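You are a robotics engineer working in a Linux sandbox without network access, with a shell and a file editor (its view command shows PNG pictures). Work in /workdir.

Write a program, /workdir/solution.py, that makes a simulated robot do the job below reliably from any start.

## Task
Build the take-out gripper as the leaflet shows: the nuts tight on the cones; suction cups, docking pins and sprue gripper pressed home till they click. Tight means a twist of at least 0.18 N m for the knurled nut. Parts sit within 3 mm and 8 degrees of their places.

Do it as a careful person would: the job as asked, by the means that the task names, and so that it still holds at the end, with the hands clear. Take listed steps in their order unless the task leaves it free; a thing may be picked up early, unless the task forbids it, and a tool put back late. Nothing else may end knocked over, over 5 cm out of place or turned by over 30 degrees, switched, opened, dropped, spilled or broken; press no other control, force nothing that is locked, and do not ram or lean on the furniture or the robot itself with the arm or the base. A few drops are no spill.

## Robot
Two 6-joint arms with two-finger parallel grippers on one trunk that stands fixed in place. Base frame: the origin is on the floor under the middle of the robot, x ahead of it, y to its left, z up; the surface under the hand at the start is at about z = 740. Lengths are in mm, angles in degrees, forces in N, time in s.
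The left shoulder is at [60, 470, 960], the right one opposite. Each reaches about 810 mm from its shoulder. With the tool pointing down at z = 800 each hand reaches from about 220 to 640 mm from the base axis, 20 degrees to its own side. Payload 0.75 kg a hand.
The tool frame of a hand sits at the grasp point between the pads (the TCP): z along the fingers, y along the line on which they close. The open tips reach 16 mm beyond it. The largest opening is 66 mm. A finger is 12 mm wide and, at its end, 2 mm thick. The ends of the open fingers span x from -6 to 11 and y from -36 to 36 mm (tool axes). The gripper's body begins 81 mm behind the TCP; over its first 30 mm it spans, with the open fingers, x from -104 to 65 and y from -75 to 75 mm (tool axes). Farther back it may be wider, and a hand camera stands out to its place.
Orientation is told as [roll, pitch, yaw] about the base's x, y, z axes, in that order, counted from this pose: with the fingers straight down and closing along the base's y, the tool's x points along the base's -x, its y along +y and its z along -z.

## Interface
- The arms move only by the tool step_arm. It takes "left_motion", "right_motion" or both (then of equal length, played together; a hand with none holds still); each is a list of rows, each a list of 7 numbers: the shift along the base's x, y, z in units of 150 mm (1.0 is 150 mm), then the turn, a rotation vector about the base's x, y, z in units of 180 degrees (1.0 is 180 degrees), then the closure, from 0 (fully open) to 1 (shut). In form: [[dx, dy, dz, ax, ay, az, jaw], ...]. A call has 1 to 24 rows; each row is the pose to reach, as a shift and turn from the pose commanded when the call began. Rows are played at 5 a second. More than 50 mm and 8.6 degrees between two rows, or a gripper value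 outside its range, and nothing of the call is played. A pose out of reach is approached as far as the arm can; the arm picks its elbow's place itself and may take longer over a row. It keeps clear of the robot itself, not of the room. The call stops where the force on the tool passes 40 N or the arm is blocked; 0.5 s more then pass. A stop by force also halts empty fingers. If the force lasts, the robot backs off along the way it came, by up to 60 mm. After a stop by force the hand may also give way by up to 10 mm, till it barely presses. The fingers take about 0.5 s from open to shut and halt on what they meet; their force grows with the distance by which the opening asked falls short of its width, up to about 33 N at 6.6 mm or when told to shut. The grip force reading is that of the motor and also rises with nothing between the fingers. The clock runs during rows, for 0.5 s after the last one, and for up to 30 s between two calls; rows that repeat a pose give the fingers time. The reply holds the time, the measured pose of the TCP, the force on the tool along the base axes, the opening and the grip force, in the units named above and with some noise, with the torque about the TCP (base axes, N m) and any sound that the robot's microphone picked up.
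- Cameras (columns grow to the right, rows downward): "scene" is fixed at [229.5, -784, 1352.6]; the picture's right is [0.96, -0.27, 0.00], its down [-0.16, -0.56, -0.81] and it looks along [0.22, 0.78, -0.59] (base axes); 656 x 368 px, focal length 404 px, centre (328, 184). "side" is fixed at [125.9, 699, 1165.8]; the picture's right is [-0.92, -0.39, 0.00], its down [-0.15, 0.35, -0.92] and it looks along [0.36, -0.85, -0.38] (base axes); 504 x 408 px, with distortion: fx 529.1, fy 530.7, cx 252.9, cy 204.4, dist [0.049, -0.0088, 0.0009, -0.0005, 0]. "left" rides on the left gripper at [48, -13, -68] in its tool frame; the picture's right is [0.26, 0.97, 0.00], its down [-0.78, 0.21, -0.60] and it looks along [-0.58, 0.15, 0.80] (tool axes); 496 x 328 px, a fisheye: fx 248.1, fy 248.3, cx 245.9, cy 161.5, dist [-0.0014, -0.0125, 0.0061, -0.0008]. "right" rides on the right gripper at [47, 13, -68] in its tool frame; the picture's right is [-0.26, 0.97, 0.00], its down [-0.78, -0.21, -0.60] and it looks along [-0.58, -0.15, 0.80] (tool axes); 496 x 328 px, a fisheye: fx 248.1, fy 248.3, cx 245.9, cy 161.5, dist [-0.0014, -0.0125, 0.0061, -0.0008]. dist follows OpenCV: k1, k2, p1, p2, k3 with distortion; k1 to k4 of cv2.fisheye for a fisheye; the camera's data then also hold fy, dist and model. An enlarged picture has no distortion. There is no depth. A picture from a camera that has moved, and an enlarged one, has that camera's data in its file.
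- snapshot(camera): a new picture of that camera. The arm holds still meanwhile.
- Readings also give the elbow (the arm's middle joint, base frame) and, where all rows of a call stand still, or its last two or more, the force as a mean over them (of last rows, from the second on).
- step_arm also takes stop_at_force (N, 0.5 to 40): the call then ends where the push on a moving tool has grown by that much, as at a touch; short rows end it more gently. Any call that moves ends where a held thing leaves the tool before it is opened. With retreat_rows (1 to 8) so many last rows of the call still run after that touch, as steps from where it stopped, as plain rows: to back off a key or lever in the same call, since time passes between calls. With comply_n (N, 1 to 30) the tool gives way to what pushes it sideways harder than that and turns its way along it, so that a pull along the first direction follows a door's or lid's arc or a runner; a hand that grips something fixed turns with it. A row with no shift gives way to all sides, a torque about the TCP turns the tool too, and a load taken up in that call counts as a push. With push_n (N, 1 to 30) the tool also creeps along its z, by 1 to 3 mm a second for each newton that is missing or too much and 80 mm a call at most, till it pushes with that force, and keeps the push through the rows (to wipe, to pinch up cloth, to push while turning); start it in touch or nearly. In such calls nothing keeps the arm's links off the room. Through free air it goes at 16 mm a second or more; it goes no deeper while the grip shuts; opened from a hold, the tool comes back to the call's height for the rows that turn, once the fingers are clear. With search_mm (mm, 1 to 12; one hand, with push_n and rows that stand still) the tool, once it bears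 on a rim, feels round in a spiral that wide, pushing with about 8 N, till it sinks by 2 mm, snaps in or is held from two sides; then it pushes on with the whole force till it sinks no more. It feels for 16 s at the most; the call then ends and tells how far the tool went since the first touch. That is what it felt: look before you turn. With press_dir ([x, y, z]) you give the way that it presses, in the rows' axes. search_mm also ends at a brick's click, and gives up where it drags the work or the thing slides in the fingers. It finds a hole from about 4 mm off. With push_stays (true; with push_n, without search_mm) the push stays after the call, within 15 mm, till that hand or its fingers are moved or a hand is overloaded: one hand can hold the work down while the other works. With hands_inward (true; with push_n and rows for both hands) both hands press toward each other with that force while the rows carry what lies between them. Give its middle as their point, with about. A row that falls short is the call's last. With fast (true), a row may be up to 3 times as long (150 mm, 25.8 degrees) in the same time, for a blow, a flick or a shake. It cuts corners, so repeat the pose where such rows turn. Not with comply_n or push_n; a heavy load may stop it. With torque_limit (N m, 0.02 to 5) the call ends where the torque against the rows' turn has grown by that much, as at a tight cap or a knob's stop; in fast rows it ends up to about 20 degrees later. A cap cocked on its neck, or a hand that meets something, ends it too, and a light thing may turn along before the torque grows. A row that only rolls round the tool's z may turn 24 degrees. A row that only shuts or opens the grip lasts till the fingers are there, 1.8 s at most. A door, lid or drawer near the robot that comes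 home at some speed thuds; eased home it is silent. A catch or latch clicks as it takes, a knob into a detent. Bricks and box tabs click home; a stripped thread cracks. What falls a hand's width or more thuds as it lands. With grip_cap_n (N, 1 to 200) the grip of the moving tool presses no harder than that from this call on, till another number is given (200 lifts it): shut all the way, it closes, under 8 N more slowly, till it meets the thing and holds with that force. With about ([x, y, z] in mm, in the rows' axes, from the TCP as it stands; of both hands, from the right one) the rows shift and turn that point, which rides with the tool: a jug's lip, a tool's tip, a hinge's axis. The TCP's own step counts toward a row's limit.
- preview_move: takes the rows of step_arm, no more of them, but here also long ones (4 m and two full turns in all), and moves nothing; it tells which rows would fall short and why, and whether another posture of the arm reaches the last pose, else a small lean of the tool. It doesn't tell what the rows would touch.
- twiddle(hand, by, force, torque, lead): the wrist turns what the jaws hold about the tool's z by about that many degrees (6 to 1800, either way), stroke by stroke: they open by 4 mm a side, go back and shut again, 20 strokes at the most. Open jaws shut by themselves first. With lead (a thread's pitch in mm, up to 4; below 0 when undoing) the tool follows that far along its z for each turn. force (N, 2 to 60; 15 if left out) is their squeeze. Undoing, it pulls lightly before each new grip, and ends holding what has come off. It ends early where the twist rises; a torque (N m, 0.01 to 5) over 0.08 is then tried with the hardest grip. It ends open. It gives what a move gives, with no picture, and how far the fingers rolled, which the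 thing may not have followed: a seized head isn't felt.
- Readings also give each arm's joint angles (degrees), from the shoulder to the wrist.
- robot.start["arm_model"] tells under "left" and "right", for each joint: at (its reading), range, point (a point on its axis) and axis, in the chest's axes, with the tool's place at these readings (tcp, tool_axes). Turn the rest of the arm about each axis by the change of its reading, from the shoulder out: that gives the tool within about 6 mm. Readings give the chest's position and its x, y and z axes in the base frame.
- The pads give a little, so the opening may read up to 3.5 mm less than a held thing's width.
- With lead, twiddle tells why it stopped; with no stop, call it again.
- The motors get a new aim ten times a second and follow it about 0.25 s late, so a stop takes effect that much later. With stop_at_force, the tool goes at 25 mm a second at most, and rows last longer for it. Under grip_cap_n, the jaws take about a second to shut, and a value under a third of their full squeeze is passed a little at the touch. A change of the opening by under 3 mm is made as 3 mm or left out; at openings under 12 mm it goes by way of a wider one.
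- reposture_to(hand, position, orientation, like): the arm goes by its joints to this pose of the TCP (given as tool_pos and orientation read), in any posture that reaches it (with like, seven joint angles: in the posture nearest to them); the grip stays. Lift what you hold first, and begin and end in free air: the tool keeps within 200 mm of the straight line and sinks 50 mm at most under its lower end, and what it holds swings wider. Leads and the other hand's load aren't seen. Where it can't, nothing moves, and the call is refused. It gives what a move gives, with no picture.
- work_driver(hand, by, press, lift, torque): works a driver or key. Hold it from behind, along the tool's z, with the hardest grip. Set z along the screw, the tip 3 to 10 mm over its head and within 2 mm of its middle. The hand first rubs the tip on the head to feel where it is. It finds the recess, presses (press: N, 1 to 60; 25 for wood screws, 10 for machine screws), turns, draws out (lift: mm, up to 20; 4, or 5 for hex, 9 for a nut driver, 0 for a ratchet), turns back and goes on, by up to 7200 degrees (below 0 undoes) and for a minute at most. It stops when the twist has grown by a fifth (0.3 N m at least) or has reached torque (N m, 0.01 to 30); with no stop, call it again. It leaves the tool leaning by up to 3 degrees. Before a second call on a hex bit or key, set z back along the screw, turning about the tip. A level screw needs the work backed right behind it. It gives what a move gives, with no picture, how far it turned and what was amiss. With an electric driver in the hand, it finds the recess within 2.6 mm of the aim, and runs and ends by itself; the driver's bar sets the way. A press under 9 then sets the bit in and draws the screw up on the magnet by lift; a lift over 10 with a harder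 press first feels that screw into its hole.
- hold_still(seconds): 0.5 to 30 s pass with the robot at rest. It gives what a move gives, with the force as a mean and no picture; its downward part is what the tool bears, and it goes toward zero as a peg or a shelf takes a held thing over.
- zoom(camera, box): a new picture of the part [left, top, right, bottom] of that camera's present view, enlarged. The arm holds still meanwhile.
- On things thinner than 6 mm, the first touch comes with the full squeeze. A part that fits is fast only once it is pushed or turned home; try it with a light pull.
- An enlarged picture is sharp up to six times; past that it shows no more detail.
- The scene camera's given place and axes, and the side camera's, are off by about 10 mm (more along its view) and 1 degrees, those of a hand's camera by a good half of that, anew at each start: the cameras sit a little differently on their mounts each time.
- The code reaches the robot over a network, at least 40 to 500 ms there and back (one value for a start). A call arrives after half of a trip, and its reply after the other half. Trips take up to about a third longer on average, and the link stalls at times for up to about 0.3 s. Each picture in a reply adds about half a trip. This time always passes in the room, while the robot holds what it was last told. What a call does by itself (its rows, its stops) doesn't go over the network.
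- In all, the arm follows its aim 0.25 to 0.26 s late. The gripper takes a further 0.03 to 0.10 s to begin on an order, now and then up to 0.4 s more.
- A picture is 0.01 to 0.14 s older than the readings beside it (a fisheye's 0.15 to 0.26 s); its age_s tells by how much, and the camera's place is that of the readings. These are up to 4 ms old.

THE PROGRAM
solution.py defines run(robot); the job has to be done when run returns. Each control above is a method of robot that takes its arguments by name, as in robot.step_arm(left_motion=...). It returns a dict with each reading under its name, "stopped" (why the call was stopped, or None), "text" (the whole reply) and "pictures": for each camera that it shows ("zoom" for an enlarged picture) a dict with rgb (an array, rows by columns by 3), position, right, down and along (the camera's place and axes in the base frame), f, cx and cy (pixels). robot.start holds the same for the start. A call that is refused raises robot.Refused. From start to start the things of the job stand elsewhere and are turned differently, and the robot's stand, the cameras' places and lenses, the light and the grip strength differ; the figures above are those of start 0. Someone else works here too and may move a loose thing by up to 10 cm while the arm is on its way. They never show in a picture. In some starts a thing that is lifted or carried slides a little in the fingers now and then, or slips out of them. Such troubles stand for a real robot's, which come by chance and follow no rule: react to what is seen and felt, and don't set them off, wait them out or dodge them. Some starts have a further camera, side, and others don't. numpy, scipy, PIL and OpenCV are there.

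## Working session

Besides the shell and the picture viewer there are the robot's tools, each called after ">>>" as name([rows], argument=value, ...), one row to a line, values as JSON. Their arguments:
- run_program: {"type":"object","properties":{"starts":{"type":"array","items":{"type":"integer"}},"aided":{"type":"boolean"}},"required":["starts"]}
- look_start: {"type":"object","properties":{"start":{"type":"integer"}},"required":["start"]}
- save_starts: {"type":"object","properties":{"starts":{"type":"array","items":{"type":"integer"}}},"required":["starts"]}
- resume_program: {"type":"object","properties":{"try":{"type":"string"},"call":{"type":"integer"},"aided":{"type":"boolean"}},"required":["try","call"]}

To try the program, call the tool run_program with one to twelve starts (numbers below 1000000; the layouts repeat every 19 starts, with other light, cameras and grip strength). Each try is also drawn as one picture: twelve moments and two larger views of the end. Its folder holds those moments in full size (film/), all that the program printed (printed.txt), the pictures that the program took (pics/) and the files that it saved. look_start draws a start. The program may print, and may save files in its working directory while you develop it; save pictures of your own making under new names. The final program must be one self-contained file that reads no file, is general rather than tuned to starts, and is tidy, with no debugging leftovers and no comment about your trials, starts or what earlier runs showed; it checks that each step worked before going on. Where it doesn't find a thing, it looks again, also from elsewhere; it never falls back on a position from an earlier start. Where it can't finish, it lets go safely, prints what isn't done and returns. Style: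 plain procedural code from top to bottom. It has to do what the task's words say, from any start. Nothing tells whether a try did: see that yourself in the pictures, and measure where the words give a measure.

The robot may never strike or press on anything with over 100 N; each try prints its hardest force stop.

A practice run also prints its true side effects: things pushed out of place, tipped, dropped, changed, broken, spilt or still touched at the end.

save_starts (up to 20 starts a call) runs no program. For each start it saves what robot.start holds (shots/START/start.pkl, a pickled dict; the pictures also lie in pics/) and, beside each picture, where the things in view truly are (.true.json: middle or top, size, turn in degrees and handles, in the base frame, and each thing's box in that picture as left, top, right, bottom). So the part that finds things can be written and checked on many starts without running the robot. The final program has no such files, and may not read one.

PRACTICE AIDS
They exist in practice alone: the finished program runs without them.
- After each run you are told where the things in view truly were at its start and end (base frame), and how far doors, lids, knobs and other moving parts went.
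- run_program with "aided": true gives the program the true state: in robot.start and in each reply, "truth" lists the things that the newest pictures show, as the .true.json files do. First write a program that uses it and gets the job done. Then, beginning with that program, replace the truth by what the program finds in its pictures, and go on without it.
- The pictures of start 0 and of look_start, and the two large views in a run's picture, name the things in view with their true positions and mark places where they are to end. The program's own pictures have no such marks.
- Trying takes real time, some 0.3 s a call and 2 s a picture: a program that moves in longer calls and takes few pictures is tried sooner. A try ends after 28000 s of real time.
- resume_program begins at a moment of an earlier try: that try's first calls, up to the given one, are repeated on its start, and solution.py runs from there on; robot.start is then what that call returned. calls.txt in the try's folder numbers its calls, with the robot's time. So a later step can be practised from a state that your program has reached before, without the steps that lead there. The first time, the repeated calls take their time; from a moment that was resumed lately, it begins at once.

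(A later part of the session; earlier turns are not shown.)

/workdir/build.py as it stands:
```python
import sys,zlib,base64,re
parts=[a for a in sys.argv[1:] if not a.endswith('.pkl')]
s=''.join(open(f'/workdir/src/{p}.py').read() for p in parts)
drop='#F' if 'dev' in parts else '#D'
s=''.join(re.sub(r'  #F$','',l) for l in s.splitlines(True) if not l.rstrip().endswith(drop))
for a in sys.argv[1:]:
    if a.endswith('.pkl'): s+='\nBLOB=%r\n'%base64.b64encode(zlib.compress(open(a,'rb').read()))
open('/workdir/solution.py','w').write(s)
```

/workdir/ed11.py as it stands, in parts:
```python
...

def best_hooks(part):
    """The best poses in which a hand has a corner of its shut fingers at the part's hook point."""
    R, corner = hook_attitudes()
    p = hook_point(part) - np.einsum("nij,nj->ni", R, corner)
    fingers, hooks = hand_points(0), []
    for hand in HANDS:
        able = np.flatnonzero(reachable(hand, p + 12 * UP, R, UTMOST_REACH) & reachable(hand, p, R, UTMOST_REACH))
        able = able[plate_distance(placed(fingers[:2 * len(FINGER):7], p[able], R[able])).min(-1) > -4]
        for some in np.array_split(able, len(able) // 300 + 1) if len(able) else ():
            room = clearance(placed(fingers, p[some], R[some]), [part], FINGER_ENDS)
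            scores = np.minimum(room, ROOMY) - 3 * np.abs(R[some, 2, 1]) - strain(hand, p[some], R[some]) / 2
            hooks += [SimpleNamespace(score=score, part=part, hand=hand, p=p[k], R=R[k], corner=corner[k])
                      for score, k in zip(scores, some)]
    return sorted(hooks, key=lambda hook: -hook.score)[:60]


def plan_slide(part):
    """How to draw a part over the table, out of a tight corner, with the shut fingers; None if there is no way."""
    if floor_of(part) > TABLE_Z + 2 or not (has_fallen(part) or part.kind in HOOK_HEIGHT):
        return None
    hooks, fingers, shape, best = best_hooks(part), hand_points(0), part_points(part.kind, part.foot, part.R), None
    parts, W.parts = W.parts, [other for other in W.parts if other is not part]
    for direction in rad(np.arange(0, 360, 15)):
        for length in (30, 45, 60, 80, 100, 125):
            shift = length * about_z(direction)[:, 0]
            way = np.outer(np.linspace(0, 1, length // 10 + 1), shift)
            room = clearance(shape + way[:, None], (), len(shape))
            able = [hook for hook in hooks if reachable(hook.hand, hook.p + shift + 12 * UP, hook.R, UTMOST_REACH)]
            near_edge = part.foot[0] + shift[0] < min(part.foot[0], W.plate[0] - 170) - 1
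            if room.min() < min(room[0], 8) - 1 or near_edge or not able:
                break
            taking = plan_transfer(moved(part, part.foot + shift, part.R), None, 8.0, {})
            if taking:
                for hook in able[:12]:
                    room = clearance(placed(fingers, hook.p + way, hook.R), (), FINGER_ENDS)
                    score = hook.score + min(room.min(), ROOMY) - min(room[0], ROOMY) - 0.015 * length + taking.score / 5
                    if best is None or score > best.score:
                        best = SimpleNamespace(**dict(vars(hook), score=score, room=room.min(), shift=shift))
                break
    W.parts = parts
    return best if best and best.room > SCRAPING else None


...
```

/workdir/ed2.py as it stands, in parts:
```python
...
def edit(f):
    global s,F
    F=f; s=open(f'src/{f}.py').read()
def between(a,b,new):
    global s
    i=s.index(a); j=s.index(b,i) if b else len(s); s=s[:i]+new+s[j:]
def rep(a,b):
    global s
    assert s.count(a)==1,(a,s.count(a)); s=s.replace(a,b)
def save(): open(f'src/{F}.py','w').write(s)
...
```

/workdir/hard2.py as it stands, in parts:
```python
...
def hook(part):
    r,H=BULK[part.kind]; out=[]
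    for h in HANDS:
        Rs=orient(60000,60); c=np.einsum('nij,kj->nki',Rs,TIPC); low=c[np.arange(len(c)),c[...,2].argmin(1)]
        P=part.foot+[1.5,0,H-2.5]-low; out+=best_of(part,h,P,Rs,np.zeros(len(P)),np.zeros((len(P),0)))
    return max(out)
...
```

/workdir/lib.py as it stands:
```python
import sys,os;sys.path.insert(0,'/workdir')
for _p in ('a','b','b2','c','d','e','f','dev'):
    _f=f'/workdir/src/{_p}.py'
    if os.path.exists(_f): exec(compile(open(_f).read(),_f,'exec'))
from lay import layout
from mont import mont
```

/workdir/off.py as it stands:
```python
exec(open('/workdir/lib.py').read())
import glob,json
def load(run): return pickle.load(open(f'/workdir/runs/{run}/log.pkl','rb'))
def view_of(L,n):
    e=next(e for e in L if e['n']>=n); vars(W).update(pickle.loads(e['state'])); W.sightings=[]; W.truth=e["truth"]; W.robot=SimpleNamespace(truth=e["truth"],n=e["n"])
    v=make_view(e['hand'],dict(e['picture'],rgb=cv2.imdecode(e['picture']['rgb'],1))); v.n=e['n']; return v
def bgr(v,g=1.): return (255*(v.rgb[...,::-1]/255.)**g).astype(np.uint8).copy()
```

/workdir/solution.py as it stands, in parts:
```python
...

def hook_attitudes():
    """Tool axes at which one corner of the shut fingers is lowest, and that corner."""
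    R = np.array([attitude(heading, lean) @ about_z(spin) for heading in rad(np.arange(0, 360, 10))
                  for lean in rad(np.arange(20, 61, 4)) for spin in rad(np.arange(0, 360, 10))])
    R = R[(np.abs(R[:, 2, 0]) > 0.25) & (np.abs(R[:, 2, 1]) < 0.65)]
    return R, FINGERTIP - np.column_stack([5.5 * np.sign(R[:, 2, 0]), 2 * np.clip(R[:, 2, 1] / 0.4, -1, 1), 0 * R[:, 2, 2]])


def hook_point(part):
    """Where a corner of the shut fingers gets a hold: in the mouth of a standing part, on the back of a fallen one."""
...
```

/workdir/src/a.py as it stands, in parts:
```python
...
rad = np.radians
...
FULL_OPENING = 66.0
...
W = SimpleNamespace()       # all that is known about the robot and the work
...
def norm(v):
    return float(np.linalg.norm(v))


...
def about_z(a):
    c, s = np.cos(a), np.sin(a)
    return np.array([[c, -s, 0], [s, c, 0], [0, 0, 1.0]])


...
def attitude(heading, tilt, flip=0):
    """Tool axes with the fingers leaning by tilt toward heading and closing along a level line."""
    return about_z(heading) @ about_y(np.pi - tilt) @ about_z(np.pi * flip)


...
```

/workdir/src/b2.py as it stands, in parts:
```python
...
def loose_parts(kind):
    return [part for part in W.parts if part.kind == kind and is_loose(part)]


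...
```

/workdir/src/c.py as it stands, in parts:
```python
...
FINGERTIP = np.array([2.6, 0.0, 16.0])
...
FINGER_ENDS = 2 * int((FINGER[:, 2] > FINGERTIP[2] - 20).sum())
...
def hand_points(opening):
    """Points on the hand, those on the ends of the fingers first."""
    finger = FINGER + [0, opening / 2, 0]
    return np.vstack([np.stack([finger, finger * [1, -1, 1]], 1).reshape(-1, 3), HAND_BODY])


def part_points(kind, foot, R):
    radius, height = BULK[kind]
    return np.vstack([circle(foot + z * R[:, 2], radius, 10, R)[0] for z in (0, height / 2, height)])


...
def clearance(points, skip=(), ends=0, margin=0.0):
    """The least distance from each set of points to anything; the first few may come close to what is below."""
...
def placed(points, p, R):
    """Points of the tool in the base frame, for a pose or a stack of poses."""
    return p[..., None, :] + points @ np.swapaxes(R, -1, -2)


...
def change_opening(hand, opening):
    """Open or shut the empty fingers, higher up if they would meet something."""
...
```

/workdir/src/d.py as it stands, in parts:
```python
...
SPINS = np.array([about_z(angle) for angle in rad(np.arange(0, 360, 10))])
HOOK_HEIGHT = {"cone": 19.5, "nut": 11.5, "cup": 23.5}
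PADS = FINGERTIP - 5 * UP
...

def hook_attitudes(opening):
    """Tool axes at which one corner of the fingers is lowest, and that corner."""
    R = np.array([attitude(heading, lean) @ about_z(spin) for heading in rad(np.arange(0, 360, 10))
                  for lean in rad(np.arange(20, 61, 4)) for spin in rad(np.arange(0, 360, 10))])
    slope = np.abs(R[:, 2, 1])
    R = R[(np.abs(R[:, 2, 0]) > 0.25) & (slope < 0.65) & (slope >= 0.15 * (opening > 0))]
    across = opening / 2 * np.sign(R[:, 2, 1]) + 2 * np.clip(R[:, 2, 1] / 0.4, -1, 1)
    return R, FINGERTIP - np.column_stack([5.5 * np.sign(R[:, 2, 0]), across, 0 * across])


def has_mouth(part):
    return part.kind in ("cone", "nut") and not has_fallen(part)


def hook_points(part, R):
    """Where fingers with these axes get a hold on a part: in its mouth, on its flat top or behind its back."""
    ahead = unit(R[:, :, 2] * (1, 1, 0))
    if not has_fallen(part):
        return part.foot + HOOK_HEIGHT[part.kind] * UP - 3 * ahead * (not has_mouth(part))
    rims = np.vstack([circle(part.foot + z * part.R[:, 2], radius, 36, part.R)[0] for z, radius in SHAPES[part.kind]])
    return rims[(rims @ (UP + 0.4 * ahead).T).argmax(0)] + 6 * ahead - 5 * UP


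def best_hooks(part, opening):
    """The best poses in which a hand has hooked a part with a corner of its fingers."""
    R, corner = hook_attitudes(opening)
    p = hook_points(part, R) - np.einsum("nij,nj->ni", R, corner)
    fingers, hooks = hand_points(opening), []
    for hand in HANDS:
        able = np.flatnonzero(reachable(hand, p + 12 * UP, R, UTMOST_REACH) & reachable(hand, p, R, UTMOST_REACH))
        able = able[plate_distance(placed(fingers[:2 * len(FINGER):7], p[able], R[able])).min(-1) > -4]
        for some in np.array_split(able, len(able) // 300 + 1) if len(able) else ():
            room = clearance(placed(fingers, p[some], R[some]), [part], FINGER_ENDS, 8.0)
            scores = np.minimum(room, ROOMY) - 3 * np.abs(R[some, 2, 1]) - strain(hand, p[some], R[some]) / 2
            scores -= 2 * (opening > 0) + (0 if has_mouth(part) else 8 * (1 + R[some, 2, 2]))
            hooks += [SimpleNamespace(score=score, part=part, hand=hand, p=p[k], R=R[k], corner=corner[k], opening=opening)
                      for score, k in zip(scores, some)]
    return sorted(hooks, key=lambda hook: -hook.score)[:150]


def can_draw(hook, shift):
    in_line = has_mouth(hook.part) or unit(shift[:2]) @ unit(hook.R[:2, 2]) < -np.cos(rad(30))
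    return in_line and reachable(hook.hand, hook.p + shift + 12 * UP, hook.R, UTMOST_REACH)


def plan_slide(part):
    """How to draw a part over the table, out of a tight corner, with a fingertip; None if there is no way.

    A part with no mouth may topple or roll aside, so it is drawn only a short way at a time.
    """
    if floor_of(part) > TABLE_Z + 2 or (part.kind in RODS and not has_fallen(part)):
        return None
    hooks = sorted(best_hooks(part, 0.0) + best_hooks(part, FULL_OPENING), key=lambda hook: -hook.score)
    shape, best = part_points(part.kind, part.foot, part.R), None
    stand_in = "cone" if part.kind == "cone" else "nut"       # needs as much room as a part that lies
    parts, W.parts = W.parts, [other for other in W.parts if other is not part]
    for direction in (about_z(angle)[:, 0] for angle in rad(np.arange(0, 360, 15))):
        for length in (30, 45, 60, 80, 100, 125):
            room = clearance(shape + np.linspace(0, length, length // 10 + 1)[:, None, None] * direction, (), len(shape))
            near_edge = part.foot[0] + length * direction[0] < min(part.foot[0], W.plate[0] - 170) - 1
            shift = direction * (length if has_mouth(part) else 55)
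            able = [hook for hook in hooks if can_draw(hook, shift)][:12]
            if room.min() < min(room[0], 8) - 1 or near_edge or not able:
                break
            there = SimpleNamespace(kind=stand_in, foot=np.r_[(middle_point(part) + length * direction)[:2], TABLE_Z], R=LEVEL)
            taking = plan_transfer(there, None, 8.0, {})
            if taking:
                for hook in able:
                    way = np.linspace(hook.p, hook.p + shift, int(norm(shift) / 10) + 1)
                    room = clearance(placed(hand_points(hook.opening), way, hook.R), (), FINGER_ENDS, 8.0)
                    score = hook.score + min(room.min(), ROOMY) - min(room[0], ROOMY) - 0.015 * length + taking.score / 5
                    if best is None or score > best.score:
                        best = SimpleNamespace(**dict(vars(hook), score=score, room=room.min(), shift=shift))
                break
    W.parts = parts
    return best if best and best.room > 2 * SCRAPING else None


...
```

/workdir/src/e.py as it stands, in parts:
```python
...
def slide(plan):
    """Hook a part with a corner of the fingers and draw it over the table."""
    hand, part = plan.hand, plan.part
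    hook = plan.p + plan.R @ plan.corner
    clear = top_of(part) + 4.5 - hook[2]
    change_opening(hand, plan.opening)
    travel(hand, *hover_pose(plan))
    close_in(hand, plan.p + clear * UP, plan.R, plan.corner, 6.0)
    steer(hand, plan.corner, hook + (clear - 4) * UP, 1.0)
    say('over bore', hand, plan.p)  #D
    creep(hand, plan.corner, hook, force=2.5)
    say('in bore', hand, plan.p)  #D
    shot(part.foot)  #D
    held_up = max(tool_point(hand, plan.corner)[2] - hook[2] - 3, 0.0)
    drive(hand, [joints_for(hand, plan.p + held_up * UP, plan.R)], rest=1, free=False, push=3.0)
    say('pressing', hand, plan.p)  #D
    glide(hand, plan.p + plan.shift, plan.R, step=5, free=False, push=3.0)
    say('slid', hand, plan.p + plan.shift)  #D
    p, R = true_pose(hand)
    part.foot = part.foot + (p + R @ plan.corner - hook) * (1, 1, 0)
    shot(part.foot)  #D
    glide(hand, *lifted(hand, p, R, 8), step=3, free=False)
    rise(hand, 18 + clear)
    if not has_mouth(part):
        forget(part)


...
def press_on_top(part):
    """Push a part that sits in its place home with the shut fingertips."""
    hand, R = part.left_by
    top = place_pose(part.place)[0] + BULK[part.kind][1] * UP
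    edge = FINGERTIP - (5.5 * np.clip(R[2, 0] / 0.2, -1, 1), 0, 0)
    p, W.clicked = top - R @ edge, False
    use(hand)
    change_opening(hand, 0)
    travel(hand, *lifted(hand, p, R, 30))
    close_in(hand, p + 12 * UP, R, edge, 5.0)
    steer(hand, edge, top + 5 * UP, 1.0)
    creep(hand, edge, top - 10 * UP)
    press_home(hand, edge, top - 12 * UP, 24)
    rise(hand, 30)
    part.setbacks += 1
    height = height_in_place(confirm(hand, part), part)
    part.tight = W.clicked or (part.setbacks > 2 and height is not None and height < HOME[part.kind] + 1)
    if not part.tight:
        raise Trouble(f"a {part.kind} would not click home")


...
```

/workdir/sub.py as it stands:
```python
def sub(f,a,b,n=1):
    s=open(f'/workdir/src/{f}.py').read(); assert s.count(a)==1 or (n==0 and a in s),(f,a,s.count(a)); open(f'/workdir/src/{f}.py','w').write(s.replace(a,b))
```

```bash
cd /workdir; cat > t25.py <<'EOF'
from off import *
n,st=pickle.load(open('runs/023_start130/cp_sprue.pkl','rb')); vars(W).update(st); W.balks=[]
cup=min(loose_parts('cup'),key=lambda p:norm(p.foot[:2]-(604,7)))
for op in (0,66.):
  for h in best_hooks(cup,op)[:6]:
    way=np.linspace(h.p,h.p+(0,-55,0),6); pts=hand_points(op); P=placed(pts,way,h.R)
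    each=clearance(P[0][:,None],[cup]); each[:FINGER_ENDS]=99; i=each.argmin()
    print(op,h.hand,'%.1f'%h.score,h.R[:,2],h.R[:,1],clearance(P,[cup],FINGER_ENDS),clearance(P,[cup],FINGER_ENDS,8),can_draw(h,np.array([0,-55,0.])),pts[i],P[0][i], 'self', clearance(placed(pts[FINGER_ENDS:],h.p,h.R)))
EOF
python3 t25.py
```

```text
0 left -5.6 [ 0.4 -0.5 -0.8] [-0.8 -0.6  0. ] [ -3.   -3.   -6.6 -11.5  -9.6  -6.7] [ -3.   -3.   -6.6 -11.5  -9.6  -6.7] False [-15.   18.3 -21. ] [568.2  19.5 786.3] self -2.981194810106672
0 right -5.8 [ 0.3  0.7 -0.6] [ 0.6 -0.6 -0.5] [-0.5 -0.5 -0.5 -0.5 -0.5 -0.1] [-0.5 -0.5 -0.5 -0.5 -0.8 -7.5] True [-20.2  -4.2 -37. ] [572.2 -37.2 788.9] self -0.4640792041593613
0 right -6.2 [ 0.3  0.7 -0.6] [ 0.4 -0.7 -0.6] [-0.5 -0.1 -0.1 -0.1  1.8  3.1] [-0.5 -0.1 -0.1 -0.1  1.8  3.1] True [-102.  -11.  -94.] [483.2 -81.7 788.9] self -0.45121291503494376
0 right -6.5 [ 0.3  0.6 -0.7] [-0.9  0.5  0. ] [-3.6 -3.6 -3.6 -3.6 -3.6 -3.6] [-3.6 -3.6 -3.6 -3.6 -3.6 -3.6] False [ 22.8  21.8 -29. ] [563.1 -23.1 785.7] self -3.645305168222194
0 right -6.5 [ 0.3  0.6 -0.7] [ 0.9 -0.5  0. ] [-3.6 -3.6 -3.6 -3.6 -3.6 -3.6] [-3.6 -3.6 -3.6 -3.6 -3.6 -3.6] False [-17.6 -21.8 -29. ] [563.1 -23.1 785.7] self -3.645305168222194
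0 right -6.9 [ 0.3  0.6 -0.7] [-0.7  0.7  0.2] [-3.3 -2.5 -2.5 -2.5 -2.5 -2.5] [-3.3 -2.5 -2.5 -2.5 -2.5 -2.5] False [ 25.4  25.3 -37. ] [555.2 -18.7 796.6] self -3.31560932493311
66.0 right -4.4 [ 0.3  0.7 -0.7] [-0.6  0.7  0.5] [  2.4  -1.3  -7.6 -11.4 -11.   -7.1] [  2.4  -1.3  -7.6 -11.4 -11.   -7.1] True [ 28.  -37.9 -45. ] [574.  -47.7 791.6] self 2.3627921860526038
66.0 right -4.7 [ 0.3  0.7 -0.7] [ 0.6 -0.7 -0.5] [  2.4  -1.3  -7.6 -11.4 -11.   -7.1] [  2.4  -1.3  -7.6 -11.4 -11.   -7.1] True [-22.8  37.9 -45. ] [574.  -47.7 791.6] self 2.3627921860527143
66.0 right -5.6 [ 0.3  0.6 -0.7] [-0.4  0.8  0.4] [ 0.7  0.7 -0.7 -6.7 -8.5 -8.3] [ 0.7  0.7 -0.7 -6.7 -8.5 -8.3] False [ 30.6 -60.  -53. ] [571.  -62.4 790. ] self 0.6766046797297349
66.0 right -7.0 [ 0.3  0.7 -0.7] [-0.7  0.6  0.4] [ -0.6  -2.7  -8.1 -14.3 -14.7 -10.6] [ -0.6  -2.7  -8.1 -14.3 -14.7 -10.6] True [ 61. -22. -71.] [536.9 -70.7 792.4] self 3.1215281534341557
66.0 right -7.0 [ 0.3  0.7 -0.7] [ 0.7 -0.6 -0.4] [ -0.6  -2.7  -8.1 -14.3 -14.7 -10.6] [ -0.6  -2.7  -8.1 -14.3 -14.7 -10.6] True [-102.  -11.  -94.] [477.1 -83.8 790.4] self 1.834677383506333
66.0 right -7.2 [ 0.3  0.7 -0.6] [-0.6  0.6  0.5] [ -0.1  -3.8  -8.1 -10.6 -11.6  -6.8] [ -0.1  -3.8  -8.1 -10.6 -11.6  -6.8] True [ 28.  -37.9 -45. ] [573.4 -49.4 787.6] self -0.06626673834161068
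```

```bash
cd /workdir; python3 - <<'EOF'
from ed2 import *
edit('d')
between('def hook_attitudes(','def has_mouth(','''def hook_attitudes():
    """Tool axes at which one corner of the shut fingers is lowest, and that corner."""
    R = np.array([attitude(heading, lean) @ about_z(spin) for heading in rad(np.arange(0, 360, 10))
                  for lean in rad(np.arange(20, 61, 4)) for spin in rad(np.arange(0, 360, 10))])
    R = R[(np.abs(R[:, 2, 0]) > 0.25) & (np.abs(R[:, 2, 1]) < 0.65)]
    return R, FINGERTIP - np.column_stack([5.5 * np.sign(R[:, 2, 0]), 2 * np.clip(R[:, 2, 1] / 0.4, -1, 1), 0 * R[:, 2, 2]])


''')
rep('- 3 * ahead * (not has_mouth(part))','- 7 * ahead * (not has_mouth(part))')
rep('"cup": 23.5}','"cup": 24.5}')
rep('def best_hooks(part, opening):','def best_hooks(part):')
rep('with a corner of its fingers."""','with a corner of its shut fingers."""')
rep('hook_attitudes(opening)','hook_attitudes()')
rep('hand_points(opening), []','hand_points(0), []')
rep('scores -= 2 * (opening > 0) + (0 if has_mouth(part) else 8 * (1 + R[some, 2, 2]))','scores -= 0 if has_mouth(part) else 8 * (1 + R[some, 2, 2])')
rep(', opening=opening)',')')
rep('''    hooks = sorted(best_hooks(part, 0.0) + best_hooks(part, FULL_OPENING), key=lambda hook: -hook.score)
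    shape, best = part_points(part.kind, part.foot, part.R), None
''','''    hooks, fingers, shape, best = best_hooks(part), hand_points(0), part_points(part.kind, part.foot, part.R), None
''')
rep('placed(hand_points(hook.opening), way','placed(fingers, way')
save()
edit('e')
rep('change_opening(hand, plan.opening)','change_opening(hand, 0)')
rep('with a corner of the fingers and draw','with a corner of the shut fingers and draw')
save()
EOF
python3 t23.py; timeout 560 python3 sim2.py 2>&1 | grep -E "^[0-9]|slide|FAIL|relay" | cut -c1-260
```

```text
0 [455. -60.] 30s 
    cone [slide [89. 39.] r room 4.4 by [ 40. -69.]] (r r12 t-33 s-4) (l r14 t15 s-1) (r r12 t0 s-0) (r r12 t0 s-1) 
1 [405. 140.] 32s 
2 [405. 140.] 23s 
3 [505. -60.] 27s 
    cone [slide [109. 123.] l room 13.3 by [-8. 29.]] (r r7 t33 s-5) (l r20 t21 s-1) (l r16 t39 s-3) (l r16 t-39 s-4) 
4 [455. -60.] 28s 
    nut [slide [116.  64.] l room 13.0 by [15. 26.]] (l r12 t45 s-5) (l r11 t27 s-2) (r r13 t0 s-1) (l r20 t8 s-1) 
5 [455. -10.] 20s 
6 [ 355. -110.] 16s 
7 [555.  90.] 98s 
    cone [slide [88. 49.] l room 0.2 by [26. 97.]] (l r20 t27 s-2) (l r13 t-39 s-4) (l r12 t0 s-0) (l r13 t21 s-2) 
    sprue relay(r r11 t39 s-13) (l r20 t39 s-10) 
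    cup (r r20 t33 s-3) (r r9 t-43 s-13) relay(r r15 t27 s-3) (l r19 t0 s-1) relay(r r20 t33 s-5) (l r20 t21 s-2) 
8 [ 455. -110.] 36s 
    cone [slide [92. 71.] r room 7.4 by [ 30. -52.]] (r r10 t-15 s-4) (l r13 t21 s-2) (l r16 t39 s-3) (l r13 t45 s-10) 
9 [505. -60.] 29s 
    nut [slide [ 92. -49.] r room 2.5 by [ 30. -52.]] (r r10 t-15 s-4) (l r16 t39 s-3) (l r20 t21 s-2) (l r16 t39 s-3) 
10 [355. -10.] 38s 
    nut [slide [-151.  -26.] l room 1.8 by [43. 12.]] (r r9 t-15 s-3) (l r14 t0 s-1) (r r11 t-8 s-1) (l r15 t0 s-0) 
11 [505. -10.] 28s 
    cone (l r20 t8 s-1) (l r19 t27 s-2) (l r20 t27 s-2) relay(l r20 t0 s-2) (r r20 t21 s-2) 
    nut [slide [103.  45.] l room 0.5 by [21. 77.]] (l r11 t33 s-4) (r r16 t8 s-1) (l r20 t8 s-1) (r r20 t21 s-2) 
12 [405. -60.] 26s 
    nut [slide [-177. -146.] r room 5.4 by [  -0. -125.]] (r r16 t-27 s-2) (r r11 t0 s-0) (l r16 t0 s-1) (l r20 t15 s-1) 
13 [ 455. -110.] 11s 
14 [455.  40.] 24s 
    cone [slide [128. -60.] r room 16.1 by [ 15. -26.]] (r r10 t39 s-4) (l r14 t15 s-1) (l r11 t8 s-1) (l r20 t0 s-0) 
15 [555. -10.] 53s 
    cone (l r13 t39 s-3) (l r20 t15 s-2) (l r15 t-39 s-4) relay(l r11 t0 s-6) (r r10 t-45 s-6) 
16 [505.  40.] 38s 
    cup [slide [ 99. -33.] r room 1.7 by [ -0. -55.]] relay(r r4 t-20 s-23 [ 99. -88.]) (l r20 t15 s-2) (r r20 t15 s-1) (r r13 t33 s-3) (r r18 t39 s-3) 
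17 [405. -10.] 37s 
    nut [slide [107.   0.] l room 12.7 by [32. 32.]] (l r8 t21 s-4) (l r10 t15 s-1) (l r20 t0 s-0) (l r20 t8 s-1) 
18 [505.  40.] 25s multiprocessing.pool.RemoteTraceback: 
"""
Traceback (most recent call last):
  File "/workdir/t23.py", line 11, in f
    return f'{a} slide {m.hand} open {m.opening} room {m.room:.1f} shift {m.shift} z {m.R[:,2]} y {m.R[:,1]} st {stretch(m.hand,m.p,m.R):.0f} {time.time()-t:.0f}s'
                                      ^^^^^^^^^
AttributeError: 'types.SimpleNamespace' object has no attribute 'opening'
"""

The above exception was the direct cause of the following exception:

Traceback (most recent call last):
  File "/workdir/t23.py", line 15, in <module>
    for l in P.map(f,A,1): print(l)
             ~~~~~^^^^^^^
AttributeError: 'types.SimpleNamespace' object has no attribute 'opening'
```

```bash
cd /workdir; python3 build.py a b b2 c d e dev f && python3 -c "import solution"; cp -r src old/src_v8
```

```text
(no output)
```

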